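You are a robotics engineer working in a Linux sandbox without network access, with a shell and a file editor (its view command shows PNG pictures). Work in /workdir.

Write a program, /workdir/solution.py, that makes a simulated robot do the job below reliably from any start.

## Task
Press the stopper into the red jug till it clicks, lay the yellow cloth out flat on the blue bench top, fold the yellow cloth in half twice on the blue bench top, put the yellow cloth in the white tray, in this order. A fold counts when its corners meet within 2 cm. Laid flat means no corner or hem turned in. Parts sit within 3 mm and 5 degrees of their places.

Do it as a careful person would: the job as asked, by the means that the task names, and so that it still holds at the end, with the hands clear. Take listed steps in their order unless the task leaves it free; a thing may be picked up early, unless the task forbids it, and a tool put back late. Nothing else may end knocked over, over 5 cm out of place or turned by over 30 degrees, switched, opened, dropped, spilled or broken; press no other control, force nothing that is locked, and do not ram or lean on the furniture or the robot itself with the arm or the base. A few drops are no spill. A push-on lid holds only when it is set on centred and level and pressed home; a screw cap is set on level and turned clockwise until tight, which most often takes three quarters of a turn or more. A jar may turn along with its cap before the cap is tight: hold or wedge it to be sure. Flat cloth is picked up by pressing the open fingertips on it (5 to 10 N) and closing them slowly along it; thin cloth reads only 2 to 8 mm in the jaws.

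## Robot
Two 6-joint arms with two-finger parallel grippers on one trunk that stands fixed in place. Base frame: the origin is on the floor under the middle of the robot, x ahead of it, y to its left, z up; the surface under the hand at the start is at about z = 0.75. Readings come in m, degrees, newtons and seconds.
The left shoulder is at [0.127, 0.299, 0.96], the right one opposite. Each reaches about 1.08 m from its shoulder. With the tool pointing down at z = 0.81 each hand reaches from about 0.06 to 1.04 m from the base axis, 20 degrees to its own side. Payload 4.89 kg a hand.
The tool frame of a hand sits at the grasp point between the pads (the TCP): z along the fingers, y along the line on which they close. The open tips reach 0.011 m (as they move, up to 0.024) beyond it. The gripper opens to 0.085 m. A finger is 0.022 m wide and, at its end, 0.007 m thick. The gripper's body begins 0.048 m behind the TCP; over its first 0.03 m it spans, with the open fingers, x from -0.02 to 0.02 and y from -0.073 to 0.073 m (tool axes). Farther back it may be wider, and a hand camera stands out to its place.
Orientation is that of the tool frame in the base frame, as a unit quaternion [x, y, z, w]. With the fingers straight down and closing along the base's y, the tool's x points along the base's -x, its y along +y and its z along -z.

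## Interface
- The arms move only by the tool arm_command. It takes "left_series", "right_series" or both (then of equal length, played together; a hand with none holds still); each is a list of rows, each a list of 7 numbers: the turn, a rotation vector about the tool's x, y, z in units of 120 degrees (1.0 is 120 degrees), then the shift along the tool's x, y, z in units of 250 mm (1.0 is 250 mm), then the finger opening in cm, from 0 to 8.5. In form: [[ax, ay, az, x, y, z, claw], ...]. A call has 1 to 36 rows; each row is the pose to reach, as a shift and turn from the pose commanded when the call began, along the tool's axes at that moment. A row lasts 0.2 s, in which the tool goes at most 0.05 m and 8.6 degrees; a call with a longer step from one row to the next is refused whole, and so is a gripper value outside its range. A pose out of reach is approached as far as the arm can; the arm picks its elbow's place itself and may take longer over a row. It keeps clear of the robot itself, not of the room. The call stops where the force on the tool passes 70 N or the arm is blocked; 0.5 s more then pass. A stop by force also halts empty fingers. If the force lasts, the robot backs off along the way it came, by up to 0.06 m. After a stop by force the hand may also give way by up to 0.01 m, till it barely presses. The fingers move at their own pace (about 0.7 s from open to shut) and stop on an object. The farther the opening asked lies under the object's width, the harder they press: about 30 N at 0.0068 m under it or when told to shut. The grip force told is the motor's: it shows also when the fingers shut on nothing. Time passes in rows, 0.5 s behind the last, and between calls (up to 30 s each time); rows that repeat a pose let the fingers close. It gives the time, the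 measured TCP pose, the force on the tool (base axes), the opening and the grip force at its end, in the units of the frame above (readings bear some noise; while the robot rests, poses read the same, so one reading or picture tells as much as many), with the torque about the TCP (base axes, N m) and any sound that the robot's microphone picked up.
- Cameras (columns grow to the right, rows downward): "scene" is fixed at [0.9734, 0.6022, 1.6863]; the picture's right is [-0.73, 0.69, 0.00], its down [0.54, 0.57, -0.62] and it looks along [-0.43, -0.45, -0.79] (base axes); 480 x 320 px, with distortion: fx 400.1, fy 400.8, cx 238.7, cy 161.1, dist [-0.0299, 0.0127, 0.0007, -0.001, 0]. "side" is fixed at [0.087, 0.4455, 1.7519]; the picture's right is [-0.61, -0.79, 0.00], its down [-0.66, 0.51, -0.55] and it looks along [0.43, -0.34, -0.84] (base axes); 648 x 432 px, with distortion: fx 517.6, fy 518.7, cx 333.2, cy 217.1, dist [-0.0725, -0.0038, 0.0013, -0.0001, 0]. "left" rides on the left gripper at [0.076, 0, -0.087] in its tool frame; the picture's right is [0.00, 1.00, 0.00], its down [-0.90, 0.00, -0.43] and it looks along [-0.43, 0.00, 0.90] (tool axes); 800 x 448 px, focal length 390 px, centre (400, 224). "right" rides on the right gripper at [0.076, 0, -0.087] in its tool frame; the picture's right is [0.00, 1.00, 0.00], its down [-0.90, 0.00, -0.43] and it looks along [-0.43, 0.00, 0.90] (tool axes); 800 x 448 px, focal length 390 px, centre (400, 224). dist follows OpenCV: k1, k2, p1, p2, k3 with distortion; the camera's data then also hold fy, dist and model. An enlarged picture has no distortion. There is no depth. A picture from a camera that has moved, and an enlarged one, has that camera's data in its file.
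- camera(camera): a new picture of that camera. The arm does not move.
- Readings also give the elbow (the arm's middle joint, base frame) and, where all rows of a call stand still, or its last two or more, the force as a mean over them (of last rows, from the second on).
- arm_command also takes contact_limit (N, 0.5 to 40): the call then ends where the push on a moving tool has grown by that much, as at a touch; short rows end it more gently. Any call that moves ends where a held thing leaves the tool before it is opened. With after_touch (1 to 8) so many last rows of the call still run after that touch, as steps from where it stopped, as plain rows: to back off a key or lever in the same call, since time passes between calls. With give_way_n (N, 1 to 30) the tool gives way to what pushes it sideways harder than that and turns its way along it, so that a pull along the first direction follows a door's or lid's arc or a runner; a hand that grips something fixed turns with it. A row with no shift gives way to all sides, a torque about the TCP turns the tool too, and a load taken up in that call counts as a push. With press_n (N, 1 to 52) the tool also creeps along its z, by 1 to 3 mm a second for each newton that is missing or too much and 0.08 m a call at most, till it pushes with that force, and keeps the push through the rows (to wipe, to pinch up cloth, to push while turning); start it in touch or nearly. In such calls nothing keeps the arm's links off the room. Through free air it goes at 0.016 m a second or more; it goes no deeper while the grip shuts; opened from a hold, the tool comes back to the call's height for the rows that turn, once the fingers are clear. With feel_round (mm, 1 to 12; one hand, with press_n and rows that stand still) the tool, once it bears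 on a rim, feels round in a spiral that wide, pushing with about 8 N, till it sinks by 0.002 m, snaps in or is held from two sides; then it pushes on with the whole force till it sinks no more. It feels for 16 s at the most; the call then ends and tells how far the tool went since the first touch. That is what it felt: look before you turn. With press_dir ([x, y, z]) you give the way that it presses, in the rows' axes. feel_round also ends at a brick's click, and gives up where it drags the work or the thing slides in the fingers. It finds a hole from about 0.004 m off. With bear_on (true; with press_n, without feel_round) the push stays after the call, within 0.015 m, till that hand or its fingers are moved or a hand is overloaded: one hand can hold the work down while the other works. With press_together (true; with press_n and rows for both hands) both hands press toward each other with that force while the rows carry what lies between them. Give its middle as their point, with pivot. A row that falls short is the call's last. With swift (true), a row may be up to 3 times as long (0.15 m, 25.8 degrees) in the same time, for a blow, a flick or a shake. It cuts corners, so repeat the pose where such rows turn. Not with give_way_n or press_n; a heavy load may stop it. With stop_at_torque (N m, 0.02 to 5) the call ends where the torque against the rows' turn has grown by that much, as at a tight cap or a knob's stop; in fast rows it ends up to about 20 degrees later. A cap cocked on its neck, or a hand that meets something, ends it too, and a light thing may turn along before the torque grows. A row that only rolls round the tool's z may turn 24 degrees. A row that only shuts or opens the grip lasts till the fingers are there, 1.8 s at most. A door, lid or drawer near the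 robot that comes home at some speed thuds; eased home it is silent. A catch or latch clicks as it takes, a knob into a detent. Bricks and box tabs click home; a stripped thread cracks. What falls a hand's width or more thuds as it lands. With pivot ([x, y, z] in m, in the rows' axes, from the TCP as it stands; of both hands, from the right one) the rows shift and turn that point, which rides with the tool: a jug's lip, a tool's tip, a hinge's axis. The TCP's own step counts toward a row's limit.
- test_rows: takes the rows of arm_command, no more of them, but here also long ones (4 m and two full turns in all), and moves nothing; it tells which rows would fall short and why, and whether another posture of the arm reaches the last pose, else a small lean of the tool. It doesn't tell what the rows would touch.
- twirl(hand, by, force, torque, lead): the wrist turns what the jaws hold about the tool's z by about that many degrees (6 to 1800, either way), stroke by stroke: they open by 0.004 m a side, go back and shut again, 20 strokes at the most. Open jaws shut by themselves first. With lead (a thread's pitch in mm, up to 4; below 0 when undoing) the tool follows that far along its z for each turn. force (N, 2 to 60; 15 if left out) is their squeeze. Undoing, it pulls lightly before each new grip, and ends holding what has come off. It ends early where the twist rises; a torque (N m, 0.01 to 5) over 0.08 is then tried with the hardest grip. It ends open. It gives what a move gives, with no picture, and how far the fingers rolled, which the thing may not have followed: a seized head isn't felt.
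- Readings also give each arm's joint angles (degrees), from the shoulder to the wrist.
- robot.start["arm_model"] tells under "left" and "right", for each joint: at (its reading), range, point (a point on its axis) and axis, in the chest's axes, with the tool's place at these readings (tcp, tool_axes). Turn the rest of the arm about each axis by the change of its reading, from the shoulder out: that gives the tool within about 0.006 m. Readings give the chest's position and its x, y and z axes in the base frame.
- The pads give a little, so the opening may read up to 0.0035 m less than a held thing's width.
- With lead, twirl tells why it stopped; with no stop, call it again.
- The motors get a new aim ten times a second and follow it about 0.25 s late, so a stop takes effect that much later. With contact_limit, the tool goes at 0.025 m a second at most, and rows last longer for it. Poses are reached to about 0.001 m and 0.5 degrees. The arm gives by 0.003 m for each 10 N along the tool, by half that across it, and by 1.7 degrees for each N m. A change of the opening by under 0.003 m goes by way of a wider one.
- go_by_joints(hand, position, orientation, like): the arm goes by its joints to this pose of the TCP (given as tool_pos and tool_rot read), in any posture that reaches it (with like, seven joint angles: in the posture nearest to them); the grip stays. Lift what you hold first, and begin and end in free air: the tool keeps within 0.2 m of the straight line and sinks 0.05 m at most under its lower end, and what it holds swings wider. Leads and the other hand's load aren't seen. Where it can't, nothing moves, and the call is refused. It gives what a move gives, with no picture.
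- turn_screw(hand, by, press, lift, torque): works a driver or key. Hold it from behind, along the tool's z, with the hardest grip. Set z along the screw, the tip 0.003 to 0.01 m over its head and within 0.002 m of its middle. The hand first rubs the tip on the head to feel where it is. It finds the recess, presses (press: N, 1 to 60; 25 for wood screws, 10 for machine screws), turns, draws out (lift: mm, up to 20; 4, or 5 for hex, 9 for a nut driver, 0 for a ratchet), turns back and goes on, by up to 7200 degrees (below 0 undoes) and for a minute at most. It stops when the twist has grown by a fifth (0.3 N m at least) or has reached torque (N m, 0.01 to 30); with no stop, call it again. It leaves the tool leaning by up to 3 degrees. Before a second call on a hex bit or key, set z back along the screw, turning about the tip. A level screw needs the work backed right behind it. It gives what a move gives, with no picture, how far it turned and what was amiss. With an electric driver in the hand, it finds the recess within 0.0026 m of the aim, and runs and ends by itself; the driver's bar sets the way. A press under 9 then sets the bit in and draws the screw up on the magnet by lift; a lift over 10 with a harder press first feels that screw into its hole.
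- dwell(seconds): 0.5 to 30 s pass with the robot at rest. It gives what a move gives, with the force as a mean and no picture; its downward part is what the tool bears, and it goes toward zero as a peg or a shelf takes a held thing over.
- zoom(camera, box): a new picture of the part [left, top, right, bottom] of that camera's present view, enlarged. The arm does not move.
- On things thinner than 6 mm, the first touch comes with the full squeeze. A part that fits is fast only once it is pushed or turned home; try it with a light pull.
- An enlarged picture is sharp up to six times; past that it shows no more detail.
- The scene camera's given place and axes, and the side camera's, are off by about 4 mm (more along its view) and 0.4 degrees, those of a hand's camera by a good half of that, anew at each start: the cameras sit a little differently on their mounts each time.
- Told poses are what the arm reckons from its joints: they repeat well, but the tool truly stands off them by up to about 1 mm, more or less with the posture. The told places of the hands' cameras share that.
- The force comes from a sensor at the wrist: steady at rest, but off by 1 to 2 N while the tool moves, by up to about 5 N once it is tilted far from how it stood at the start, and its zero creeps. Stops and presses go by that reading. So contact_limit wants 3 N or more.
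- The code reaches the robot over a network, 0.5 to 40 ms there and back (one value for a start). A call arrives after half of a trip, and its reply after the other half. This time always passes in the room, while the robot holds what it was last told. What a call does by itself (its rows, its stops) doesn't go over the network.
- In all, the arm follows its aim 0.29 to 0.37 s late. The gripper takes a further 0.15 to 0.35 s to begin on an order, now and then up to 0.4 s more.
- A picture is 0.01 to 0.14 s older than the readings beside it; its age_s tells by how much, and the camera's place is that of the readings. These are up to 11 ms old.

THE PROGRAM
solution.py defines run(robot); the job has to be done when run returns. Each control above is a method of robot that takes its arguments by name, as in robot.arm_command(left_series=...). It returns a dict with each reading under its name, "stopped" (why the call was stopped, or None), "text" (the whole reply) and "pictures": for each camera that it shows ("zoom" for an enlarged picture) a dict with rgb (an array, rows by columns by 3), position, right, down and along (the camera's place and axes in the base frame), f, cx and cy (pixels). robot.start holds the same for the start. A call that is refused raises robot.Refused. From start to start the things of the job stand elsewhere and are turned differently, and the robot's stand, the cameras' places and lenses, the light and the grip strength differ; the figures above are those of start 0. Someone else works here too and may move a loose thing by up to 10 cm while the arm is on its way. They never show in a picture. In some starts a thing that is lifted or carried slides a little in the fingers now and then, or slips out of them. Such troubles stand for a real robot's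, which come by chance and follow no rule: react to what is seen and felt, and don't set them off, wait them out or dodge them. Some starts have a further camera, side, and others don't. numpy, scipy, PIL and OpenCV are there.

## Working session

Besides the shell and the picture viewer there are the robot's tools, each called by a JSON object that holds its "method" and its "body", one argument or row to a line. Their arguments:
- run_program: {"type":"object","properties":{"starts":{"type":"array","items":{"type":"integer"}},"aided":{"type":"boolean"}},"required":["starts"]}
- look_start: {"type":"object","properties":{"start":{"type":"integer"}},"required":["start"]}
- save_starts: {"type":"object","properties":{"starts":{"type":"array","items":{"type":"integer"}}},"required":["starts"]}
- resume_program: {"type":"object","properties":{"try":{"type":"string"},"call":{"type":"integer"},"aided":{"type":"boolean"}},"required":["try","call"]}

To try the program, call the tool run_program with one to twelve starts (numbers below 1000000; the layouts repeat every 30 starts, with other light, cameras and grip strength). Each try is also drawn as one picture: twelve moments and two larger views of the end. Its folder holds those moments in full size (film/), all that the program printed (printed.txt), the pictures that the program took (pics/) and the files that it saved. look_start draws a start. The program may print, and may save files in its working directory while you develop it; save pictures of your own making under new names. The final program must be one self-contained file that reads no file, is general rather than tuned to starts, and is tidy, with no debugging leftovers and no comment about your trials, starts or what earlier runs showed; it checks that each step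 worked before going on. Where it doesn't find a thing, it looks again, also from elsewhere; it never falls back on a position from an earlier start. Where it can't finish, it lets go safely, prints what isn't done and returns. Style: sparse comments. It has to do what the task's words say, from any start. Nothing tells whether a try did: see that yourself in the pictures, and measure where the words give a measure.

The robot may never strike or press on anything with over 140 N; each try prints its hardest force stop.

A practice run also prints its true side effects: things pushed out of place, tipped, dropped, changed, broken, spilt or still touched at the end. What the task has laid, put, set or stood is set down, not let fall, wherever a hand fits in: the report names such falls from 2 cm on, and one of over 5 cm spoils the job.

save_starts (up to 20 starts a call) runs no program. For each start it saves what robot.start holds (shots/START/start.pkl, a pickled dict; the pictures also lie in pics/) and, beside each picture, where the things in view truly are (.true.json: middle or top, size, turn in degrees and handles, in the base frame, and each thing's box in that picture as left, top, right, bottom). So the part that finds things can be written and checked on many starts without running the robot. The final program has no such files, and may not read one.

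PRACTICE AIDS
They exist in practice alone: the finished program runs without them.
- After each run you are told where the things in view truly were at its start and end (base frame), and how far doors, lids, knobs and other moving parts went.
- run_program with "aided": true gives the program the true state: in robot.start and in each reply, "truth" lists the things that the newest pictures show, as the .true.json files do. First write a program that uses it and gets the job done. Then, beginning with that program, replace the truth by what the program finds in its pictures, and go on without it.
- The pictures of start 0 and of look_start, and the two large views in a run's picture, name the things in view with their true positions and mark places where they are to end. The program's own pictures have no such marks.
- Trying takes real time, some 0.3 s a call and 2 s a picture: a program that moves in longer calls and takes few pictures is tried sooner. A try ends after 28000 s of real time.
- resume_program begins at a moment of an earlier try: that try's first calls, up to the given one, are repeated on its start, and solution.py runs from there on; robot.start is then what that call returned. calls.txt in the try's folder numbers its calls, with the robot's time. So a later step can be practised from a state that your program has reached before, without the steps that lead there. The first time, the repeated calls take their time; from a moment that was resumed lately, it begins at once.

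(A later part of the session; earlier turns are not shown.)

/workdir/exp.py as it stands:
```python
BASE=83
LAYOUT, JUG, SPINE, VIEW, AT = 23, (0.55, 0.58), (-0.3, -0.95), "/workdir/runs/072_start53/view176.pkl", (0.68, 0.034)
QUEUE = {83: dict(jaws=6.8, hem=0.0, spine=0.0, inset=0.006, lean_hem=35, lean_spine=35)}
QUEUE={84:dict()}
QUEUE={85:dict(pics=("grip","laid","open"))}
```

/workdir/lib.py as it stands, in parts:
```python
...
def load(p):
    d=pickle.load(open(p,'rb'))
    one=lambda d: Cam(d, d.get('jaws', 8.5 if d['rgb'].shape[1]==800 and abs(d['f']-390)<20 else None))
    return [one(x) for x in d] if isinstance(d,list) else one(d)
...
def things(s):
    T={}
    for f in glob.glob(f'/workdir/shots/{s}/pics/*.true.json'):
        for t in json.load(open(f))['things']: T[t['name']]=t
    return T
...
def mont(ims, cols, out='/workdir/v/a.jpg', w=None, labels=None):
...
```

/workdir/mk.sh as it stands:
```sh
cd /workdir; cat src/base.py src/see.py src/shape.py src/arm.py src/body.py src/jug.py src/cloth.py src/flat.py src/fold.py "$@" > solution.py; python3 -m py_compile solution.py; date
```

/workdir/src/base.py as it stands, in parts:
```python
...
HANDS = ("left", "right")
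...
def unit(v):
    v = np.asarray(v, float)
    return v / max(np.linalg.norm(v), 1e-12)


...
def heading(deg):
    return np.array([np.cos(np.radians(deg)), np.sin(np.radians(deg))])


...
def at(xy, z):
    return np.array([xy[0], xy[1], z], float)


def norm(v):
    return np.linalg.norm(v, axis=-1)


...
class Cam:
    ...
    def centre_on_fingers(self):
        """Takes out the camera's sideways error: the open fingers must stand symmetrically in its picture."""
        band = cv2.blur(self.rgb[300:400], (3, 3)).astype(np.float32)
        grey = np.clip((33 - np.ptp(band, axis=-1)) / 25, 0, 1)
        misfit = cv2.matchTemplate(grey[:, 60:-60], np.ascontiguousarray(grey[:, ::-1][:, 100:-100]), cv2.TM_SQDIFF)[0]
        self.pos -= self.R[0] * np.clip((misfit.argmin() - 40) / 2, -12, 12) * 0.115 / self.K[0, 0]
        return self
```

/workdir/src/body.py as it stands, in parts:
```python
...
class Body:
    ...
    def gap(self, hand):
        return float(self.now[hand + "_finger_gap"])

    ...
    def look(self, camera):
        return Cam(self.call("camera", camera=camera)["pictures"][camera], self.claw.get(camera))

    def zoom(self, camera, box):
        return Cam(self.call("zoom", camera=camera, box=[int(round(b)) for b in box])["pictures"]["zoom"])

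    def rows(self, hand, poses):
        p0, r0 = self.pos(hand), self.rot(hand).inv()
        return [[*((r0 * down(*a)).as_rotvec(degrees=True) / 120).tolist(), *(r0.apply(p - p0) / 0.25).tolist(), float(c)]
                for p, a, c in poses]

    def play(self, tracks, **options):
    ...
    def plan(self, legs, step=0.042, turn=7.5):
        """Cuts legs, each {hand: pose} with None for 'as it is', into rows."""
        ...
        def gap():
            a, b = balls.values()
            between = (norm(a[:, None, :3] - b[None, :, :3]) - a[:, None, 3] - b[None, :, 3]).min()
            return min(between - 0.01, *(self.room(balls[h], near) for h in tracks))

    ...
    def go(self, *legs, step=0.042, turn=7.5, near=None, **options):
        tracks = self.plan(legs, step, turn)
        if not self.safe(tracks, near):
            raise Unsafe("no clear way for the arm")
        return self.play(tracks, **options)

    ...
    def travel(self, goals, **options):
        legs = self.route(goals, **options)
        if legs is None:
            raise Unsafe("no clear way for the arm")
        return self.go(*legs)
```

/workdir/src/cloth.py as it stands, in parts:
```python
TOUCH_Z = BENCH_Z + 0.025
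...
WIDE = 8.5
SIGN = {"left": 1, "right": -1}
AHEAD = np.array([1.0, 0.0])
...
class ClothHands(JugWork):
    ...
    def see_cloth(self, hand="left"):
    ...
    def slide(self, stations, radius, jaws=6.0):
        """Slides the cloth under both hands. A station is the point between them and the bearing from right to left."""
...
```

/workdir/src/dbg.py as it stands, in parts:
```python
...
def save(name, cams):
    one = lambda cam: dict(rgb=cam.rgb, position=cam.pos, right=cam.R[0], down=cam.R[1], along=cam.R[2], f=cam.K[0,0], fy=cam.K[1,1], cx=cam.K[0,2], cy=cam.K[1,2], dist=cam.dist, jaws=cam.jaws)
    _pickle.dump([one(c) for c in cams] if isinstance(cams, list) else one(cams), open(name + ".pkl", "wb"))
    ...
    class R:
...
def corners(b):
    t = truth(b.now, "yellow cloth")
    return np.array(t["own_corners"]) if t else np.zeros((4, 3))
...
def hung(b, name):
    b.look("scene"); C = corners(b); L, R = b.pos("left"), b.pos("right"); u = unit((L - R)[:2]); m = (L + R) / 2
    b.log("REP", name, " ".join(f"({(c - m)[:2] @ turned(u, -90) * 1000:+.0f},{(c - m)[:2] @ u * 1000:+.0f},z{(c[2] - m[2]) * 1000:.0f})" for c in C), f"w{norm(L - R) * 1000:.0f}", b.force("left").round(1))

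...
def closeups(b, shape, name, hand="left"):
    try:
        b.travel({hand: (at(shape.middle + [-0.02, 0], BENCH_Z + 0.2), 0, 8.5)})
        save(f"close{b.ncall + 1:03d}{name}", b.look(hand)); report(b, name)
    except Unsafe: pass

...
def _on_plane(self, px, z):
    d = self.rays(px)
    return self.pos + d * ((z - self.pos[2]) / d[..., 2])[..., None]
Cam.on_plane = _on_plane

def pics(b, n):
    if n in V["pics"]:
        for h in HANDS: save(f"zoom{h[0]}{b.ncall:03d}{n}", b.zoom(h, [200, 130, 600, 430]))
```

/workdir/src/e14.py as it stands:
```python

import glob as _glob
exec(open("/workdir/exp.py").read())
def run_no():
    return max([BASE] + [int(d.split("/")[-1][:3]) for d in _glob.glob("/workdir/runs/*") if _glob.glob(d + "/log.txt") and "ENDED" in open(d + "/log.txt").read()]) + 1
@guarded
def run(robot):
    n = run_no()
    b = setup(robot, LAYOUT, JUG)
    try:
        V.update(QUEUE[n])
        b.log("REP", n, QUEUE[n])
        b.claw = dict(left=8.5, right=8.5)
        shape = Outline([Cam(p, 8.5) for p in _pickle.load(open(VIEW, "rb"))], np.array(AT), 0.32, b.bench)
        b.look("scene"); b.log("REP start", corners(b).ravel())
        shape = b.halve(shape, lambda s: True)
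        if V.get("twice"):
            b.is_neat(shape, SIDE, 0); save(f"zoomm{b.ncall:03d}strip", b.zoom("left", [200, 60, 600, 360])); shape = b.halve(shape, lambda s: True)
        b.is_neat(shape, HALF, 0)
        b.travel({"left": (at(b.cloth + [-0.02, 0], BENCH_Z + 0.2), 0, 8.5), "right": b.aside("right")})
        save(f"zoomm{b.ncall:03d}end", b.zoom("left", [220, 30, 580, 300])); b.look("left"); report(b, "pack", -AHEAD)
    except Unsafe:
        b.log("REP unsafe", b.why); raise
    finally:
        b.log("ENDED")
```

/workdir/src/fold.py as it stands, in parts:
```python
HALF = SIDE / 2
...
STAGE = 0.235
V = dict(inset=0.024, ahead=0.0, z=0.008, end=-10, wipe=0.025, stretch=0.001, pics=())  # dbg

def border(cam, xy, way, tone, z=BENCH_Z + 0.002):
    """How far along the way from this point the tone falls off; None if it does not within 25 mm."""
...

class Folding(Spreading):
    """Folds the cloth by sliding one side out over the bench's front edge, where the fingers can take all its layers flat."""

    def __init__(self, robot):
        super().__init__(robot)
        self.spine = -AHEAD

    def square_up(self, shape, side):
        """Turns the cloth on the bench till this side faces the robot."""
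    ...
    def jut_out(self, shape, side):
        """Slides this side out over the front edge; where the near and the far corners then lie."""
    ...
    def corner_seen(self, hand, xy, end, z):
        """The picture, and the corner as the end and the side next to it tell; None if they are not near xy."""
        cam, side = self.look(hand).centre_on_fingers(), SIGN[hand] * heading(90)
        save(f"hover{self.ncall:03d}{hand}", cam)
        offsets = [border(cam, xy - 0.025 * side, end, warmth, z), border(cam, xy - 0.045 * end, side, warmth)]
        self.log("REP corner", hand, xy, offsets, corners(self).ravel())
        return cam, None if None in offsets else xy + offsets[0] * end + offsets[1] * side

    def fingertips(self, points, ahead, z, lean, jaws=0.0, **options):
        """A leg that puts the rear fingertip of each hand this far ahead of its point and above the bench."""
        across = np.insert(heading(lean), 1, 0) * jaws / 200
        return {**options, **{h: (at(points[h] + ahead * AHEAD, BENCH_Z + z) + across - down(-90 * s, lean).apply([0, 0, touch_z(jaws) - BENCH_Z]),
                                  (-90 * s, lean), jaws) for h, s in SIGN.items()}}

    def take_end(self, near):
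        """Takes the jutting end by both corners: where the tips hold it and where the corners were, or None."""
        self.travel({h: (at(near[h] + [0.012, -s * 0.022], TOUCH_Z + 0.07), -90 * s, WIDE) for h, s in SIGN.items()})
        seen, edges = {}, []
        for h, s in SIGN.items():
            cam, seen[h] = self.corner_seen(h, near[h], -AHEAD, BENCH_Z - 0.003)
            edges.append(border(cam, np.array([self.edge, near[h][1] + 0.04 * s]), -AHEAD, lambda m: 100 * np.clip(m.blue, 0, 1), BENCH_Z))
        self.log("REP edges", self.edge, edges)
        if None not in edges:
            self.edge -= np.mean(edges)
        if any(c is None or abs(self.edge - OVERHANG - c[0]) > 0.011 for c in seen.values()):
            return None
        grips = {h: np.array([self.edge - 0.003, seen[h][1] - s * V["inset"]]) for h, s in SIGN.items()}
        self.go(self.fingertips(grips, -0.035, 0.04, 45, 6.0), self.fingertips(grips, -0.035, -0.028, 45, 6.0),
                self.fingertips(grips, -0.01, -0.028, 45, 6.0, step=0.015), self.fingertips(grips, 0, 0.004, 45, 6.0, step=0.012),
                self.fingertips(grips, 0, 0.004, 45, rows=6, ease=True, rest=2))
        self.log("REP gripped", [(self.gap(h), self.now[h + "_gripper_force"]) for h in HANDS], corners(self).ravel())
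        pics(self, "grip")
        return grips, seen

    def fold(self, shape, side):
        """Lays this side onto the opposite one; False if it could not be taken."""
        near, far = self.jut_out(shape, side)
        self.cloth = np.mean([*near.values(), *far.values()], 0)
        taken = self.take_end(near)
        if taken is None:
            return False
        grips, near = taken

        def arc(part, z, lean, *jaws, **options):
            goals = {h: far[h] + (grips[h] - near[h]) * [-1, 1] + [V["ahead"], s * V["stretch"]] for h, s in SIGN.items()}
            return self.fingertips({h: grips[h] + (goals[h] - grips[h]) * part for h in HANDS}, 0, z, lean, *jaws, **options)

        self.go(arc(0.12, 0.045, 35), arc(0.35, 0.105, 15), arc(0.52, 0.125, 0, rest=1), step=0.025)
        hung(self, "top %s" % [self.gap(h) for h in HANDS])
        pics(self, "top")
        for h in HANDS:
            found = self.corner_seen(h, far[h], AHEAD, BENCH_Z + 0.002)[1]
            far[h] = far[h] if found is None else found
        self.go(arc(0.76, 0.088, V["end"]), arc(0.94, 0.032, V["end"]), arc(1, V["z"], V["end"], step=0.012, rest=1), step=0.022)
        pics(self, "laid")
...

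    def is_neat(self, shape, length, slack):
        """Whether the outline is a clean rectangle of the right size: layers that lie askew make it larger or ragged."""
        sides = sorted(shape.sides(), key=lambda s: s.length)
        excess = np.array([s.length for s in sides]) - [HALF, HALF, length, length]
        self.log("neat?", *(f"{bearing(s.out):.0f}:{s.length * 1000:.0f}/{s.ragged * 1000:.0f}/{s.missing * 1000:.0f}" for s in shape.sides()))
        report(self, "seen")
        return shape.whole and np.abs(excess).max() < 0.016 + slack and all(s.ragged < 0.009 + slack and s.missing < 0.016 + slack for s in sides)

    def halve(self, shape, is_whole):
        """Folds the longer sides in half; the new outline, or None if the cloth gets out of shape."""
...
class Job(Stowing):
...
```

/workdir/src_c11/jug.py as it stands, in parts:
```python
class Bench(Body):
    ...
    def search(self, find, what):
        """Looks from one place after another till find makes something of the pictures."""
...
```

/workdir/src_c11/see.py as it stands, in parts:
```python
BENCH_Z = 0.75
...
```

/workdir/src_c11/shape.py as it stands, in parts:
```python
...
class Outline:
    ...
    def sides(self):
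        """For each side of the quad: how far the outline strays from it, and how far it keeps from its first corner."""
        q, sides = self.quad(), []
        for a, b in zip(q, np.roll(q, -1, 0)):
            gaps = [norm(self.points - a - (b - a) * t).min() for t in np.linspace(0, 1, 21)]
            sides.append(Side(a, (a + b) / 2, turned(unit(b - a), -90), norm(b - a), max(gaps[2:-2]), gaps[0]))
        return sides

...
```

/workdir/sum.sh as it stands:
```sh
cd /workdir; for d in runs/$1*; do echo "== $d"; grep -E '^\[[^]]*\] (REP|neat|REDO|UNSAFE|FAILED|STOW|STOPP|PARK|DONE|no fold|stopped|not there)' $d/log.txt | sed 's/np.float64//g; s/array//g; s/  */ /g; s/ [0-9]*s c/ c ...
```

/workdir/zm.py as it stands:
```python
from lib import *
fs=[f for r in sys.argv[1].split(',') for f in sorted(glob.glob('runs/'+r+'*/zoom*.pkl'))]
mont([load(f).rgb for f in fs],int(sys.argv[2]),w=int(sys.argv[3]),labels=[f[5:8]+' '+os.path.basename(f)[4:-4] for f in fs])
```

View /workdir/v/a.jpg

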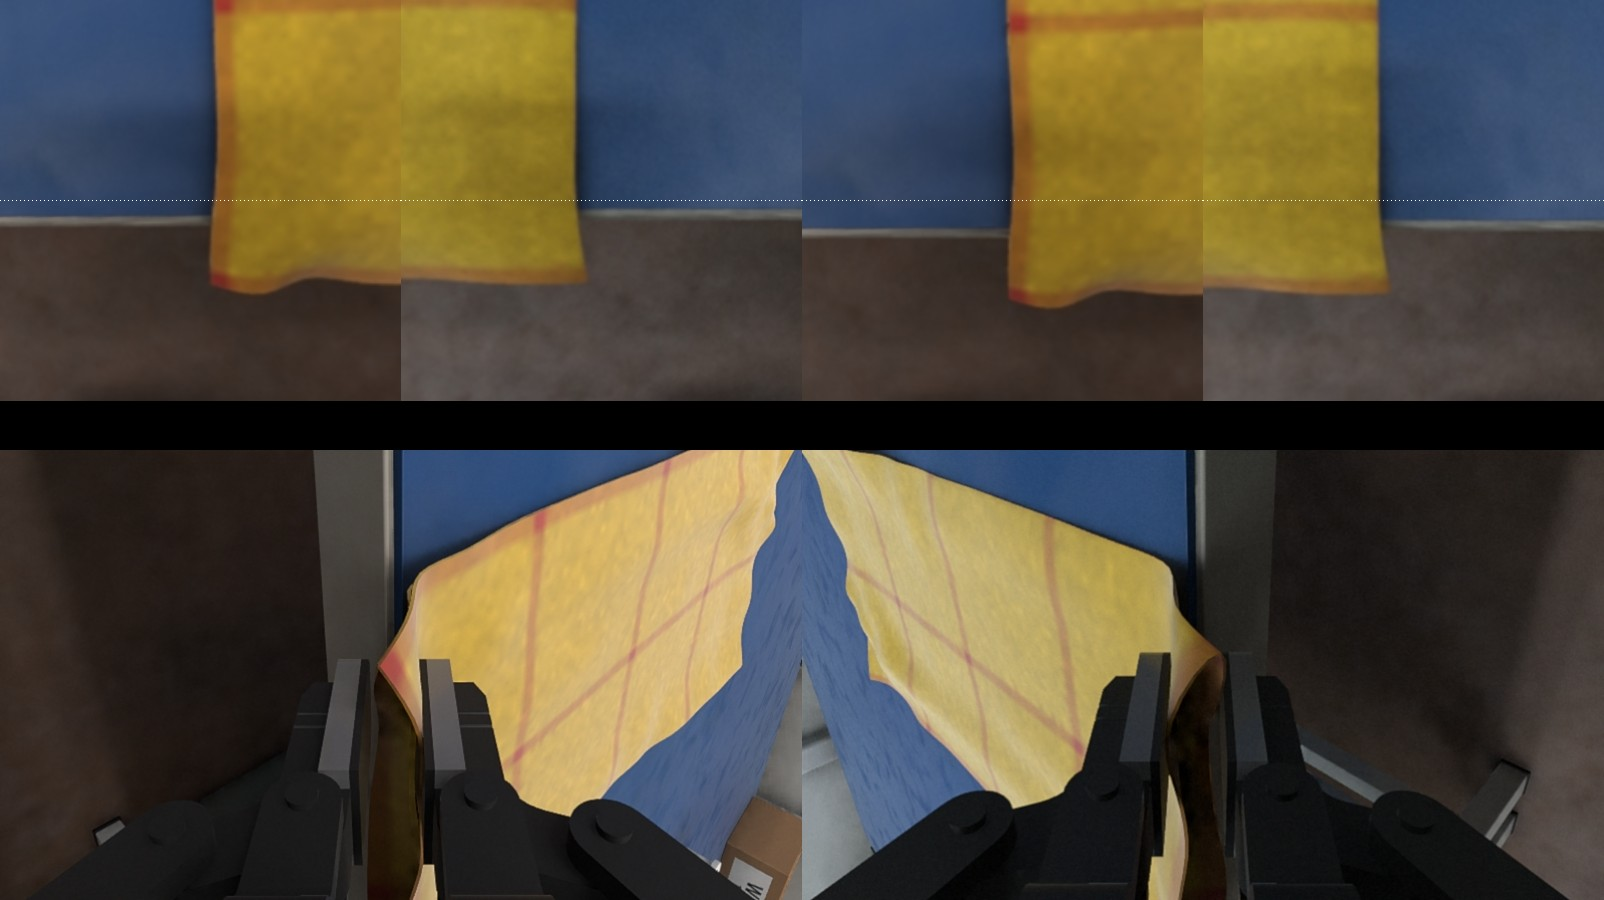

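```bash
cd /workdir; cat > t32.py <<'EOF'
from lib import *
def old(c):
    band = cv2.blur(c.rgb[300:400], (3, 3)).astype(np.float32)
    grey = np.clip((33 - np.ptp(band, axis=-1)) / 25, 0, 1)
    m = cv2.matchTemplate(grey[:, 60:-60], np.ascontiguousarray(grey[:, ::-1][:, 100:-100]), cv2.TM_SQDIFF)[0]
    return (m.argmin() - 40) / 2
def new(c):
    band = cv2.GaussianBlur(c.rgb[280:440].max(-1).astype(np.float32), (0, 0), 1.2)
    edges = np.minimum(np.abs(cv2.Sobel(np.log(band + 10), -1, 1, 0)), 0.5)
    m = cv2.matchTemplate(edges[:, 60:-60], np.ascontiguousarray(edges[:, ::-1][:, 100:-100]), cv2.TM_CCOEFF_NORMED)[0]
    return (m.argmax() - 40) / 2, m.max()
for d in ['072_start49','072_start50','072_start51','072_start53','072_start55','067_start46','067_start47','084_start53','085_start53']:
    for h in ('left','right'):
        fs=sorted(glob.glob(f'runs/{d}/hover*{h}.pkl'))[-6:]+sorted(glob.glob(f'runs/{d}/view*.pkl'))[:3]*(h=='left')
        cs=[load(f) for f in fs]; cs=[c[0] if isinstance(c,list) else c for c in cs]
        print(d,h[0],' '.join('%.1f/%.1f(%.1f)'%(old(c),*new(c)) for c in cs))
c=load(sorted(glob.glob('runs/085_start53/hover*right.pkl'))[-1]); c2=load(sorted(glob.glob('runs/085_start53/hover*left.pkl'))[-1])
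mont([c.rgb,c2.rgb],2)
EOF
python3 t32.py
```

```text
072_start49 l 7.5/8.0(0.5) 8.5/8.0(0.6) 7.5/8.0(0.6) 8.0/8.0(0.7) 7.5/8.5(0.6) 7.5/8.5(0.5) 7.5/8.0(0.4) 7.5/8.5(0.4)
072_start49 r 0.0/0.0(0.8) -0.5/0.0(0.8) 0.0/0.0(0.8) 0.0/0.0(0.8)
072_start50 l 6.0/6.5(0.6) 6.5/6.5(0.6) 6.5/6.5(0.6) 6.5/6.5(0.6) 7.0/6.5(0.6) 6.5/7.0(0.7) 5.5/7.0(0.5) 6.0/7.0(0.6) 6.0/7.0(0.6)
072_start50 r 4.5/4.5(0.5) 4.5/4.5(0.6) 5.0/5.0(0.7) 3.5/4.5(0.6) 4.0/4.5(0.5) 4.0/4.5(0.5)
072_start51 l 2.5/2.5(0.8) 2.5/2.5(0.7) 2.5/2.5(0.7) 2.5/2.5(0.7) 2.0/2.0(0.8) 1.5/2.5(0.4) 1.5/2.0(0.7) 1.5/2.0(0.6)
072_start51 r -5.0/-5.0(0.7) -4.5/-5.0(0.7) -4.5/-5.0(0.6) -5.0/-5.0(0.6) -5.0/-5.0(0.6) -5.0/-5.0(0.6)
072_start53 l -6.0/-5.5(0.5) -5.0/-5.5(0.6) -5.5/-5.5(0.7) -5.5/-5.5(0.7) -5.0/-5.5(0.7) -4.5/-5.5(0.5) -5.0/-5.5(0.7) -5.0/-5.5(0.6)
072_start53 r -6.0/-6.0(0.6) -6.0/-6.0(0.7) -6.5/-6.5(0.6) -6.0/-6.5(0.7)
072_start55 l -4.0/-3.5(0.5) -3.0/-3.0(0.7) -4.0/-3.0(0.6) -2.5/-3.5(0.5) -3.5/-3.5(0.7) -3.5/-3.5(0.8) -3.0/-3.5(0.6) -3.5/-3.5(0.6) -3.0/-3.5(0.6)
072_start55 r 0.5/0.5(0.8) 1.0/0.5(0.7) 0.5/0.5(0.8) 1.0/1.0(0.8) 0.5/0.5(0.7)
067_start46 l -1.0/-1.0(0.8) -0.5/-1.0(0.8) -0.5/-1.0(0.6) -1.5/-1.0(0.7) -1.0/-1.0(0.8) -1.0/-1.0(0.8) -0.5/-1.0(0.7) -1.0/-1.0(0.7) -1.0/-1.0(0.6)
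067_start46 r 5.5/5.0(0.8) 5.0/5.0(0.7) 5.0/5.0(0.8) 5.0/5.0(0.7) 5.0/5.5(0.7) 4.5/5.0(0.7)
067_start47 l 2.0/2.5(0.7) 3.0/2.5(0.7) 1.5/2.5(0.6) 2.0/2.5(0.7) 2.5/2.5(0.7) 2.5/2.5(0.7) 2.0/2.5(0.6) 2.0/2.5(0.7) 2.0/2.5(0.7)
067_start47 r -7.5/-8.0(0.5) -7.5/-8.0(0.6) -7.0/-7.5(0.6) -7.0/-8.0(0.5) -7.0/-8.0(0.5) -7.0/-8.0(0.5)
084_start53 l 20.0/-6.0(0.6) -5.0/-5.5(0.7) -5.0/-5.5(0.7)
084_start53 r -3.0/-6.0(0.7)
085_start53 l 20.0/-5.5(0.6) -5.5/-6.0(0.7) -5.0/-5.5(0.7)
085_start53 r -20.0/-6.5(0.6) -5.5/-6.5(0.6)
```

View /workdir/v/a.jpg

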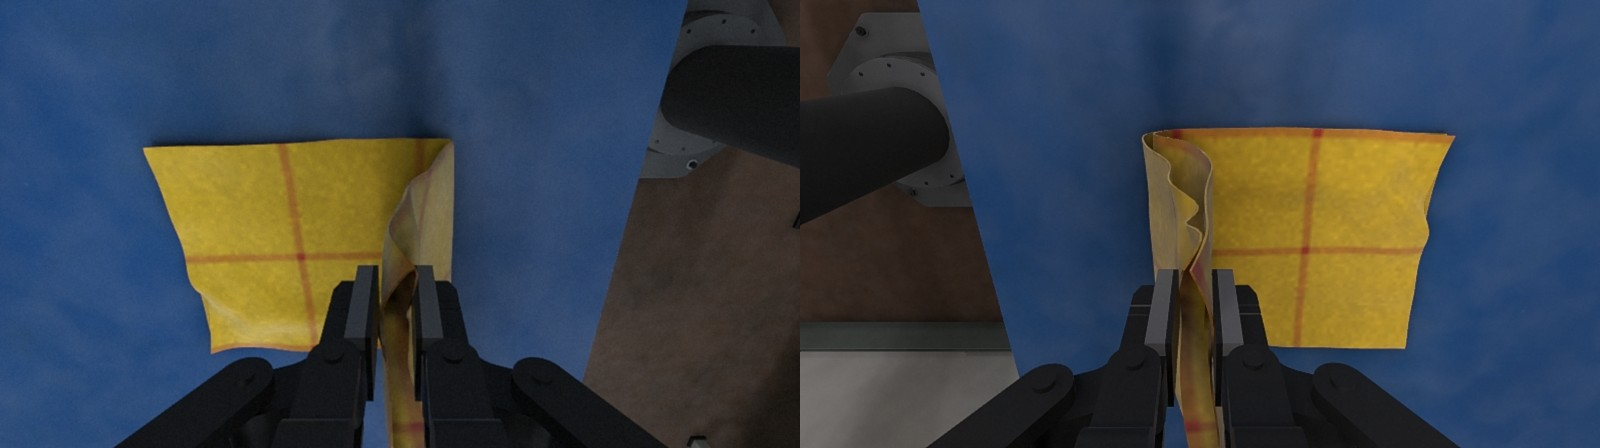

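```bash
cd /workdir; python3 - <<'EOF'
p='src/base.py'; s=open(p).read()
a=s.index('        band = cv2.blur(self.rgb[300:400]'); b=s.index('        return self\n',a)
s=s[:a]+'''        band = cv2.GaussianBlur(self.rgb[280:440].max(-1).astype(np.float32), (0, 0), 1.2)
        edges = np.minimum(np.abs(cv2.Sobel(np.log(band + 10), -1, 1, 0)), 0.5)
        fit = cv2.matchTemplate(edges[:, 60:-60], np.ascontiguousarray(edges[:, ::-1][:, 100:-100]), cv2.TM_CCOEFF_NORMED)[0]
        self.pos -= self.R[0] * np.clip((fit.argmax() - 40) / 2, -14, 14) * 0.115 / self.K[0, 0]
'''+s[b:]
s=s.replace("the open fingers must stand","the fingers must stand")
open(p,'w').write(s)
s=open('src/e14.py').read()
a=s.index('        shape = b.halve(shape, lambda s: True)\n'); b=s.index('    except Unsafe')
open('src/e15.py','w').write(s[:a]+'''        b.square_up(shape, min(shape.sides(), key=lambda s: s.out[0])); shape = b.see_cloth()
        b.jut_out(shape, min(shape.sides(), key=lambda s: s.out[0]))
        for n, (over, lean, x2, z2, z3, z4) in enumerate(V["variants"]):
            b.look("scene"); C = corners(b); C = C[C[:, 0].argsort()]
            y = C[0, 1] - 0.083; dx = b.edge - over - (C[2:, 0].mean() - 0.331)
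            if abs(dx) > 0.002:
                x = b.edge + (0.25 if dx > 0 else 0.06)
                b.slide([(np.array([x, y]), 90), (np.array([x + dx, y]), 90)], 0.062)
            grips = {h: np.array([b.edge - 0.003, y + s * 0.062]) for h, s in SIGN.items()}
            F = b.fingertips
            def pic(name):
                save(f"zoom{n}{b.ncall:03d}{name}", b.zoom("left", [240, 190, 560, 400]))
                C = corners(b); b.log("REP", n, name, (1000 * (C[C[:, 0].argsort()] - [b.edge, y, .75])[:3]).round().ravel(), [(b.gap(h), b.now[h + "_gripper_force"]) for h in HANDS])
            b.go(F(grips, -0.035, 0.05, 20, 6.0), F(grips, -0.035, z2, lean, 6.0), F(grips, x2, z2, lean, 6.0, step=0.015)); pic("under")
            b.go(F(grips, 0, z3, lean, 6.0, step=0.012)); pic("up")
            b.go(F(grips, 0, z4, lean, 2.0, rows=4, ease=True)); pic("half")
            b.go(F(grips, 0, z4, lean, 0.0, rows=2, ease=True, rest=2)); pic("shut")
            b.go(F(grips, 0, 0.004, lean, 5.0, rows=4, ease=True), F(grips, -0.01, -0.028, lean, 6.0, step=0.015), F(grips, -0.04, -0.028, lean, 6.0), F(grips, -0.04, 0.06, 20, 6.0))
'''+s[b:])
EOF
echo 'QUEUE={86:dict(variants=[(0.025,45,-0.008,-0.028,0.004,0.004),(0.025,45,-0.008,-0.028,0.016,0.016),(0.025,60,-0.006,-0.024,0.008,0.008),(0.017,45,-0.003,-0.02,0.008,0.008)])}' >> exp.py; sh mk.sh src/dbg.py src/e15.py
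```

```text
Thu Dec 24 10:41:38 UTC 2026
```

{"method": "resume_program", "body": {
  "try": "072_start53",
  "call": 176,
  "aided": true
}}

```text
start 53: the program ran to its end; ended at 459 s after 63 calls; force stops 0; side effects: none; picture: runs/086_start53/film.png
truly, at the start (base frame, m): small red jug middle [0.616, 0.257, 0.842], turned 102.0 degrees; small black stopper middle [0.545, 0.423, 0.77], turned -47.0 degrees; yellow cloth middle [0.773, 0.261, 0.77], its own corners [[0.675, 0.286, 0.754], [0.728, 0.163, 0.751], [0.763, 0.218, 0.782], [0.804, 0.327, 0.751]], 29% lying open; blue bench top top [0.825, -0.02, 0.75], turned -90.0 degrees; tray top [0.695, -0.34, 0.754], turned -90.0 degrees; white tray middle [0.695, -0.34, 0.766], turned -90.0 degrees
truly, at the end (base frame, m): small red jug middle [0.547, 0.504, 0.842], turned 102.0 degrees; small black stopper middle [0.545, 0.515, 0.931], turned -48.0 degrees; yellow cloth middle [0.627, 0.036, 0.751], its own corners [[0.46, 0.112, 0.748], [0.46, 0.112, 0.747], [0.793, 0.11, 0.751], [0.792, 0.111, 0.761]], 51% lying open; blue bench top top [0.825, -0.02, 0.75], turned -90.0 degrees; tray top [0.695, -0.34, 0.754], turned -90.0 degrees; white tray middle [0.695, -0.34, 0.766], turned -90.0 degrees
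```

```bash
cd /workdir; sh sum.sh 086; python3 zm.py 086 4 400
```

```text
== runs/086_start53
[375.1 c0] REP 86 {'variants': [(0.025, 45, -0.008, -0.028, 0.004, 0.004), (0.025, 45, -0.008, -0.028, 0.016, 0.016), (0.025, 60, -0.006, -0.024, 0.008, 0.008), (0.017, 45, -0.003, -0.02, 0.008, 0.008
[375.1 c1] REP start [0.547 0.169 0.755 0.547 0.167 0.754 0.855 0.056 0.751 0.856 0.057 0.759]
[402.4 c16] REP 0 under [-25. 83. -10. -24. 83. -11. 304. 82. 10.] [(0.0605, 0.1), (0.06, 0.0)]
[403.8 c18] REP 0 up [-16. 80. 31. -15. 77. 28. 304. 82. 10.] [(0.0605, 0.1), (0.06, 0.0)]
[405.3 c20] REP 0 half [-18. 78. 31. -18. 74. 29. 304. 82. 10.] [(0.0199, 0.0), (0.0197, 0.0)]
[406.9 c22] REP 0 shut [-23. 81. 26. -21. 74. 23. 302. 83. 10.] [(0.0024, 5.4), (0.0019, 28.0)]
[421.5 c31] REP 1 under [-26. 83. -9. -26. 79. -9. 304. 84. 12.] [(0.0605, 0.0), (0.0607, 0.0)]
[423.0 c33] REP 1 up [-16. 80. 36. -14. 77. 32. 304. 84. 12.] [(0.0605, 0.0), (0.0607, 0.0)]
[424.6 c35] REP 1 half [-12. 76. 40. -11. 75. 35. 304. 84. 12.] [(0.0204, 0.1), (0.0199, 0.0)]
[426.1 c37] REP 1 shut [-20. 79. 33. -17. 78. 30. 304. 84. 11.] [(0.0019, 27.7), (0.0019, 27.9)]
[431.4 c41] REP 2 under [-26. 83. -7. -25. 80. -7. 304. 85. 11.] [(0.0607, 0.0), (0.0605, 0.1)]
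[433.0 c43] REP 2 up [-25. 80. -3. -6. 84. 10. 304. 85. 11.] [(0.0607, 0.1), (0.0605, 0.0)]
[434.8 c45] REP 2 half [-25. 80. -3. -1. 84. 13. 304. 85. 11.] [(0.0396, 0.1), (0.0403, 0.1)]
[436.4 c47] REP 2 shut [-25. 80. -4. 8. 83. 23. 304. 85. 11.] [(0.0096, 0.0), (0.0103, 0.1)]
[450.5 c56] REP 3 under [-15. 85. -6. -15. 83. -7. 312. 81. 11.] [(0.06, 0.0), (0.0607, 0.1)]
[451.8 c58] REP 3 up [-11. 78. 24. -9. 83. 25. 312. 81. 11.] [(0.06, 0.0), (0.0607, 0.0)]
[453.4 c60] REP 3 half [-11. 77. 26. -9. 82. 25. 312. 81. 11.] [(0.0204, 0.1), (0.0204, 0.0)]
[455.6 c62] REP 3 shut [-16. 82. 21. -14. 79. 19. 312. 81. 11.] [(0.0024, 4.3), (0.0019, 27.3)]
```

View /workdir/v/a.jpg

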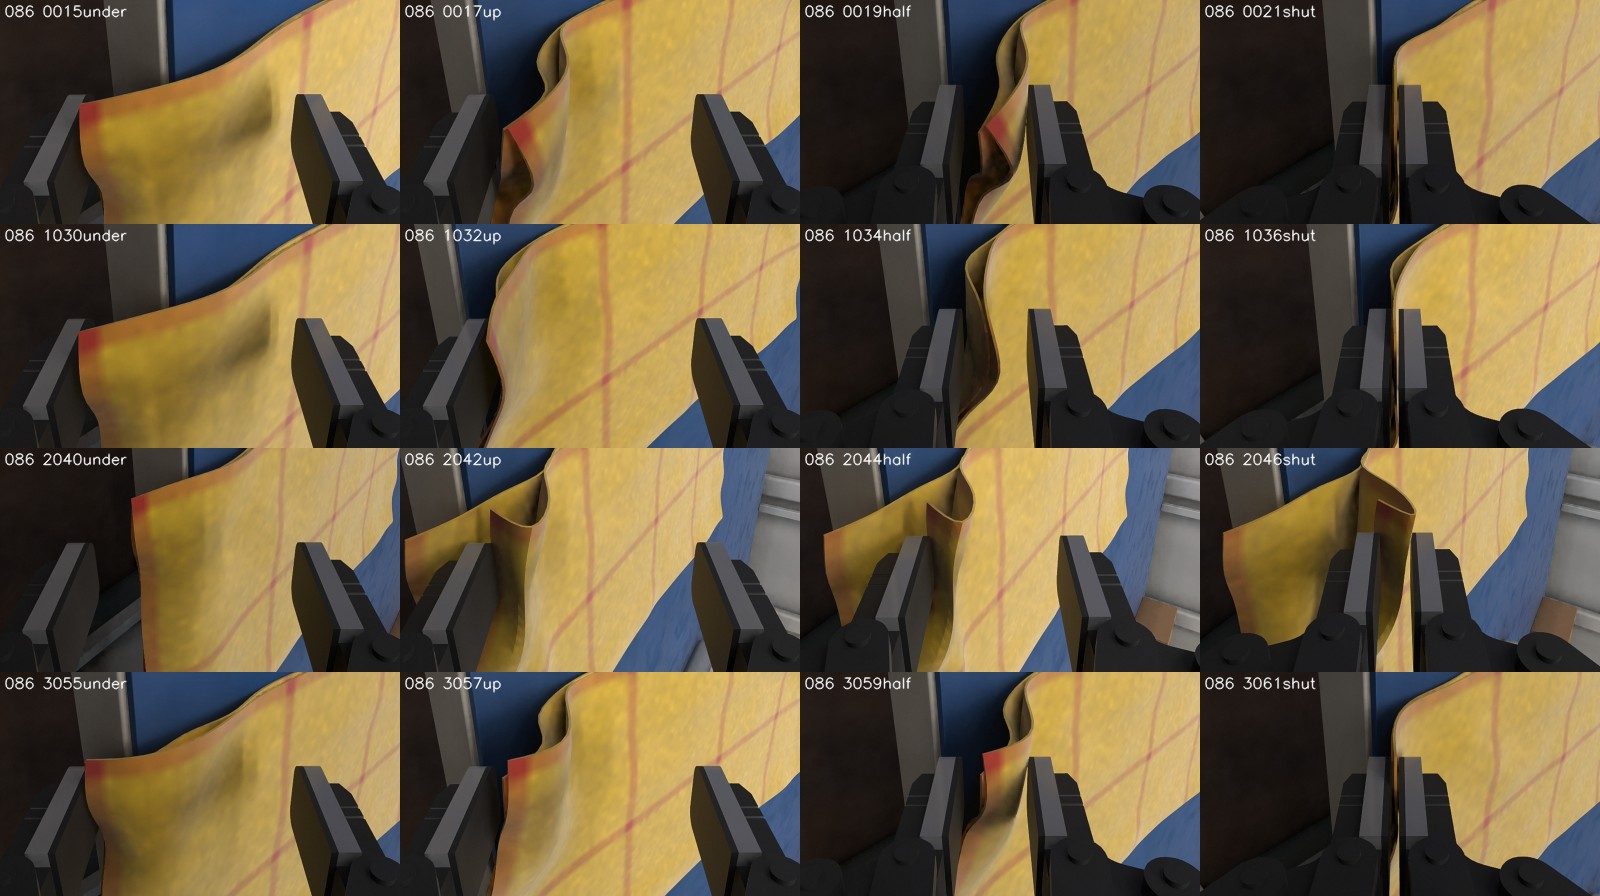

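```bash
cd /workdir; grep -E "^ +c(15|30|40|42|44|46|48) " runs/086_start53/log.txt | cut -c1-520; python3 - <<'EOF'
from lib import *
print([(s,round(things(s)['blue bench top']['top'][0]-.345,2)) for s in range(30)])
EOF
grep -l . runs/0[67]*/calls.txt | head -0; for d in runs/06[0-7]* runs/072*; do echo $d $(grep -m1 "\] bench" $d/log.txt | cut -c1-50) $(grep -m1 -E "\] (fold|bias)" $d/log.txt | cut -d']' -f1); done
```

```text
      c15 t402.4 {} l:9 p[0.476  0.0967 0.7573] a[-90.  45.   0.] f[-2.5 -1.6 -1.2] g0.0605 0.1 r:9 p[ 0.477  -0.0281  0.7572] a[90. 45.  0.] f[-1.   0.8  1.2] g0.06 0.0 
      c30 t421.5 {} l:13 p[0.4767 0.0939 0.757 ] a[-90.  45.   0.] f[-2.4 -2.4 -1.1] g0.0605 0.0 r:13 p[ 0.4763 -0.0286  0.7577] a[90. 45. -0.] f[-1.1  1.3  1.3] g0.0607 0.0 
      c40 t431.4 {} l:9 p[0.4448 0.0948 0.7745] a[-90.  53.   0.] f[-2.  -1.7 -1.2] g0.0607 0.0 r:9 p[ 0.4437 -0.0297  0.7726] a[90. 53. -0.] f[-1.   1.4  1.5] g0.0605 0.1 ["left hand out of reach, approached as far as the arm can: row 7 (row 7: the arm would meet the robot's body; short by 0.013 m and 8.0 degrees)", "right hand out of reach, approached as far as the arm can: row 7 (row 7: the arm would meet the robot's body; short by 0.012 m and 7.0 degrees)"]
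      c42 t433.0 {} l:4 p[0.4748 0.0943 0.794 ] a[-90.  60.   0.] f[-2.1 -3.1 -1.4] g0.0607 0.1 r:4 p[ 0.4747 -0.0305  0.7945] a[90. 60.  0.] f[-1.2  0.9  1.4] g0.0605 0.0 
      c44 t434.8 {} l:4 p[0.4711 0.0934 0.7899] a[-90.  60.  -0.] f[-1.7 -2.5 -1.4] g0.0396 0.1 r:4 p[ 0.4677 -0.0303  0.7863] a[90. 60.  0.] f[-0.3  1.   1.5] g0.0403 0.1 ["left hand out of reach, approached as far as the arm can: row 2 (row 2: the arm would meet the robot's body; short by 0.004 m and 0.0 degrees)"]
      c46 t436.4 {} l:4 p[0.4711 0.0934 0.7899] a[-90.  60.  -0.] f[-1.3 -2.3 -1.3] g0.0096 0.0 r:4 p[ 0.4678 -0.0303  0.7864] a[90. 60.  0.] f[-0.6  1.   1.7] g0.0103 0.1 ["left hand out of reach, approached as far as the arm can: row 1 (row 1: the arm would meet the robot's body; short by 0.012 m and 0.0 degrees)", "right hand out of reach, approached as far as the arm can: row 1 (row 1: the arm would meet the robot's body; short by 0.01 m and 0.0 degrees)"]
      c48 t438.2 {} l:13 p[0.471  0.094  0.7885] a[-90.  60.  -0.] f[-2.2 -2.1 -0.9] g0.06 0.1 r:13 p[ 0.4705 -0.0296  0.7814] a[90. 60.  0.] f[-0.8  1.1  1.5] g0.0607 0.1 ["left hand out of reach, approached as far as the arm can: row 5 (row 5: the arm would meet the robot's body; short by 0.017 m and 0.0 degrees)", "right hand out of reach, approached as far as the arm can: row 5 (row 5: the arm would meet the robot's body; short by 0.009 m and 0.0 degrees)"]
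[(0, 0.38), (1, 0.33), (2, 0.33), (3, 0.48), (4, 0.48), (5, 0.48), (6, 0.53), (7, 0.38), (8, 0.53), (9, 0.33), (10, 0.33), (11, 0.38), (12, 0.43), (13, 0.43), (14, 0.43), (15, 0.33), (16, 0.38), (17, 0.48), (18, 0.48), (19, 0.33), (20, 0.48), (21, 0.43), (22, 0.38), (23, 0.48), (24, 0.53), (25, 0.33), (26, 0.33), (27, 0.33), (28, 0.48), (29, 0.38)]
runs/060_start9
runs/061_start32 [2.0 3s c3] bench [[ 0.33 -0.675]
runs/061_start36 [2.2 4s c3] bench [[ 0.53 -0.68]
runs/061_start39 [2.0 3s c3] bench [[ 0.33 -0.63] [468.3 750s c215
runs/061_start41 [2.2 4s c3] bench [[ 0.375 -0.635] [230.5 346s c109
runs/061_start42 [2.1 3s c3] bench [[ 0.43 -0.575] [360.7 504s c161
runs/061_start43 [2.4 3s c3] bench [[ 0.43 -0.62 ] [175.3 256s c87
runs/062_start9
runs/063_start9
runs/064_start9 [288.6 3s c2
runs/065_start43
runs/066_start43
runs/067_start32 [2.0 4s c3] bench [[ 0.33 -0.675] [373.0 921s c172
runs/067_start36 [2.1 5s c3] bench [[ 0.53 -0.68] [302.0 903s c149
runs/067_start45 [1.9 5s c3] bench [[ 0.33 -0.675] [279.0 709s c134
runs/067_start46 [2.0 5s c3] bench [[ 0.375 -0.625] [626.6 1776s c289
runs/067_start47 [2.0 5s c3] bench [[ 0.48 -0.675] [377.4 850s c176
runs/067_start48 [2.1 5s c3] bench [[ 0.48 -0.58 ] [210.4 410s c113
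runs/072_start49 [2.2 3s c3] bench [[ 0.33 -0.675] [279.5 424s c139
runs/072_start50 [2.1 4s c3] bench [[ 0.48 -0.585] [271.9 499s c132
runs/072_start51 [2.2 4s c3] bench [[ 0.425 -0.625] [223.4 361s c107
runs/072_start53 [2.4 3s c3] bench [[ 0.48 -0.625] [322.8 526s c152
runs/072_start55 [1.9 4s c3] bench [[ 0.33 -0.62 ] [264.7 513s c127
runs/072_start56 [2.6 4s c3] bench [[ 0.33 -0.575]
```

```bash
cd /workdir; cat > src/e16.py <<'EOF'

def splayed(s, lean, roll):
    return Rotation.from_euler("YXZ", [-lean, -s * roll, -90 * s], degrees=True) * Rotation.from_quat([0, 1, 0, 0])
@guarded
def run(robot):
    b = Job(robot); b.bench = np.array([[0.33, -0.62], [1.02, 0.58]])
    for h, s in SIGN.items():
        o = HANDS[h == "left"]
        b.play(b.plan([{o: (np.array([0.5, -0.5 * s, 1.1]), 0), h: (np.array([0.5, 0.1 * s, 1.05]), -90 * s)}]))
        for roll in (0, 20, 35):
            for y in (0.0, 0.06, 0.14, 0.24):
                out = []
                for x in (0.33, 0.38, 0.43):
                    lo = None
                    leans = (0, 20, 25, 30, 35, 40, 45, 50, 55)
                    poses = [(np.array([x - 0.03, s * y, 0.725]) + np.insert(heading(l), 1, 0) * 0.03 - splayed(s, l, roll).apply([0, 0, 0.019]), (-90 * s, l, -s * roll), 6.0) for l in leans]
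                    r = robot.test_rows(**{h + "_series": b.rows(h, poses)})
                    out.append(r["text"])
                    b.log("REP", h, roll, y, x, r["text"].replace("\n", " ")[:260])
        if h == "left": continue
EOF
sh mk.sh src/dbg.py src/e16.py
```

```text
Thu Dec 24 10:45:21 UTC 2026
```

{"method": "run_program", "body": {
  "starts": [9],
  "aided": true
}}

```text
start 9: the program ran to its end; ended at 8 s after 74 calls; force stops 0; side effects: none; picture: runs/087_start9/film.png
truly, at the start (base frame, m): small red jug middle [0.456, 0.155, 0.842], turned -58.0 degrees; small black stopper middle [0.515, 0.283, 0.77], turned 6.0 degrees; yellow cloth middle [0.713, 0.253, 0.769], its own corners [[0.621, 0.269, 0.775], [0.671, 0.15, 0.77], [0.719, 0.153, 0.751], [0.721, 0.376, 0.751]], 27% lying open; blue bench top top [0.675, -0.02, 0.75], turned -90.0 degrees; tray top [0.545, -0.34, 0.754], turned -90.0 degrees; white tray middle [0.545, -0.34, 0.766], turned -90.0 degrees
truly, at the end (base frame, m): small red jug middle [0.456, 0.155, 0.842], turned -58.0 degrees; small black stopper middle [0.515, 0.283, 0.77], turned 6.0 degrees; yellow cloth middle [0.713, 0.253, 0.769], its own corners [[0.621, 0.269, 0.775], [0.671, 0.15, 0.77], [0.719, 0.153, 0.751], [0.721, 0.376, 0.751]], 27% lying open; blue bench top top [0.675, -0.02, 0.75], turned -90.0 degrees; tray top [0.545, -0.34, 0.754], turned -90.0 degrees; white tray middle [0.545, -0.34, 0.766], turned -90.0 degrees
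```

```bash
cd /workdir; grep REP runs/087*/log.txt | head -3 | cut -c1-420;  python3 - <<'EOF'
import re,glob
L=(0, 20, 25, 30, 35, 40, 45, 50, 55)
o={}
for l in open(glob.glob('/workdir/runs/087*/log.txt')[0]):
    if 'REP' not in l: continue
    w=l.split('REP ')[1].split(' ',4); m=re.search(r'rows? (\d+)',w[4])
    o.setdefault(tuple(w[:3]),[]).append('%s%s'%(L[int(m[1])-1],'b' if 'body' in w[4] else '?') if m else 'ok')
for k,v in o.items(): print(k,v)
EOF
```

```text
[3.2 2s c1] REP left 0 0.0 0.33 left hand would fall short: row 9 (row 9: the arm would meet the robot's body; short by 0.002 m and 4.0 degrees; no clear posture reaches the last pose from here; it does with the tool turned by [0.0, 15.0, 0.0] degrees about the base axes)
[3.2 2s c1] REP left 0 0.0 0.38 left hand would fall short: row 9 (row 9: the arm would meet the robot's body; short by 0.003 m and 4.0 degrees; no clear posture reaches the last pose from here; it does with the tool turned by [0.0, 15.0, 0.0] degrees about the base axes)
[3.2 2s c1] REP left 0 0.0 0.43 left hand would fall short: row 9 (row 9: the arm would meet the robot's body; short by 0.004 m and 6.0 degrees; no clear posture reaches the last pose from here; it does with the tool turned by [0.0, 15.0, 0.0] degrees about the base axes)
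('left', '0', '0.0') ['55b', '55b', '55b']
('left', '0', '0.06') ['55b', '55b', '55b']
('left', '0', '0.14') ['50b', '55b', '50b']
('left', '0', '0.24') ['20b', '30b', '45b']
('left', '20', '0.0') ['45b', '45b', '50b']
('left', '20', '0.06') ['45b', '45b', '50b']
('left', '20', '0.14') ['25b', '40b', '50b']
('left', '20', '0.24') ['20b', '20b', '35b']
('left', '35', '0.0') ['35b', '40b', '50b']
('left', '35', '0.06') ['30b', '40b', '45b']
('left', '35', '0.14') ['20b', '25b', '40b']
('left', '35', '0.24') ['0b', '20b', '30b']
('right', '0', '0.0') ['55b', '55b', '55b']
('right', '0', '0.06') ['55b', '55b', '55b']
('right', '0', '0.14') ['50b', '55b', '50b']
('right', '0', '0.24') ['20b', '30b', '45b']
('right', '20', '0.0') ['45b', '45b', '50b']
('right', '20', '0.06') ['45b', '45b', '50b']
('right', '20', '0.14') ['20b', '40b', '50b']
('right', '20', '0.24') ['20b', '20b', '35b']
('right', '35', '0.0') ['35b', '40b', '50b']
('right', '35', '0.06') ['30b', '40b', '45b']
('right', '35', '0.14') ['20b', '25b', '40b']
('right', '35', '0.24') ['0b', '20b', '30b']
```

```bash
cd /workdir; python3 - <<'EOF'
p='src/fold.py'; s=open(p).read()
a=s.index('    def take_end'); b=s.index('    def is_neat')
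s=s[:a]+'''    def take_end(self, near):
        """Lifts the jutting end on the lower fingers and closes on it. Where the tips hold it, or None."""
        self.travel({h: (at(near[h] + [0.012, -s * 0.022], TOUCH_Z + 0.07), -90 * s, WIDE) for h, s in SIGN.items()})
        edges = []
        for h, s in SIGN.items():
            cam, corner = self.corner_seen(h, near[h], -AHEAD, BENCH_Z - 0.003)
            edges.append(border(cam, np.array([self.edge, near[h][1] + 0.04 * s]), -AHEAD, blue_tone, BENCH_Z))
            near[h] = corner
        self.log("REP edges", self.edge, edges)
        if None not in edges:
            self.edge -= np.mean(edges)
        if any(c is None or not 0.016 < self.edge - c[0] < 0.036 for c in near.values()):
            return None
        inset = min(V["inset"], (near["left"][1] - near["right"][1]) / 2 - 0.061)
        grips = {h: np.array([min(near[h][0] + 0.02, self.edge + 0.001), near[h][1] - s * inset]) for h, s in SIGN.items()}
        self.go(self.fingertips(grips, -0.03, 0.04, 45, 7.0), self.fingertips(grips, -0.03, -0.032, 45, 7.0),
                self.fingertips(grips, -0.005, -0.032, 45, 7.0, step=0.015), self.fingertips(grips, -0.005, 0, 45, 7.0, step=0.012),
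                self.fingertips(grips, 0, 0.016, 45, 7.0, step=0.012), self.fingertips(grips, 0, 0.016, 45, rows=6, ease=True, rest=2))
        self.log("REP gripped", [(self.gap(h), self.now[h + "_gripper_force"]) for h in HANDS], grips, corners(self).ravel())
        pics(self, "grip")
        return grips

    def fold(self, shape, side):
        """Lays this side onto the opposite one; False if it could not be taken."""
        near, far = self.jut_out(shape, side)
        self.cloth = np.mean([*near.values(), *far.values()], 0)
        grips = self.take_end(near)
        if grips is None:
            return False

        def arc(part, z, lean, *jaws, **options):
            left, right = (far[h] + (grips[h] - near[h]) * [-1, 1] + [V["ahead"], 0] for h in HANDS)
            left, right = (grips[h] + (p - grips[h]) * part for h, p in zip(HANDS, (left, right)))
            half = unit(left - right) * norm(grips["left"] - grips["right"]) / 2
            return self.fingertips({h: (left + right) / 2 + s * half for h, s in SIGN.items()}, 0, z, lean, *jaws, **options)

        self.go(arc(0.12, 0.05, 35), arc(0.35, 0.105, 15), arc(0.52, 0.125, 0, rest=1), step=0.025)
        hung(self, "top %s" % [self.gap(h) for h in HANDS])
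        pics(self, "top")
        for h in HANDS:
            found = self.corner_seen(h, far[h], AHEAD, BENCH_Z + 0.002)[1]
            far[h] = far[h] if found is None else found
        self.go(arc(0.76, 0.088, V["end"]), arc(0.94, 0.032, V["end"]), arc(1, V["z"], V["end"], step=0.012, rest=1), step=0.022)
        pics(self, "laid")
        self.log("REP laid", corners(self).ravel())
        self.go(arc(1, V["z"], 5, 4.5, rows=4, ease=True, rest=1))
        pics(self, "open")
        self.go(arc(1 + V["wipe"] / 0.29, V["z"], 5, 4.5, step=0.012), arc(1.09, 0.07, 5, 4.5))
        self.cloth = np.mean(list(far.values()), 0) - HALF / 2 * AHEAD
        return True

'''+s[b:]
s=s.replace('''class Folding(Spr''','''def blue_tone(m):
    return 100 * np.clip(m.blue, 0, 1)


class Folding(Spr''').replace("inset=0.024","inset=0.022")
open(p,'w').write(s)
EOF
echo 'QUEUE={88:dict(pics=("grip","laid","open"))}' >> exp.py; sed -i 's/^BASE.*/BASE=87/' exp.py; sh mk.sh src/dbg.py src/e14.py
```

```text
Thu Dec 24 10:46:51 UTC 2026
```

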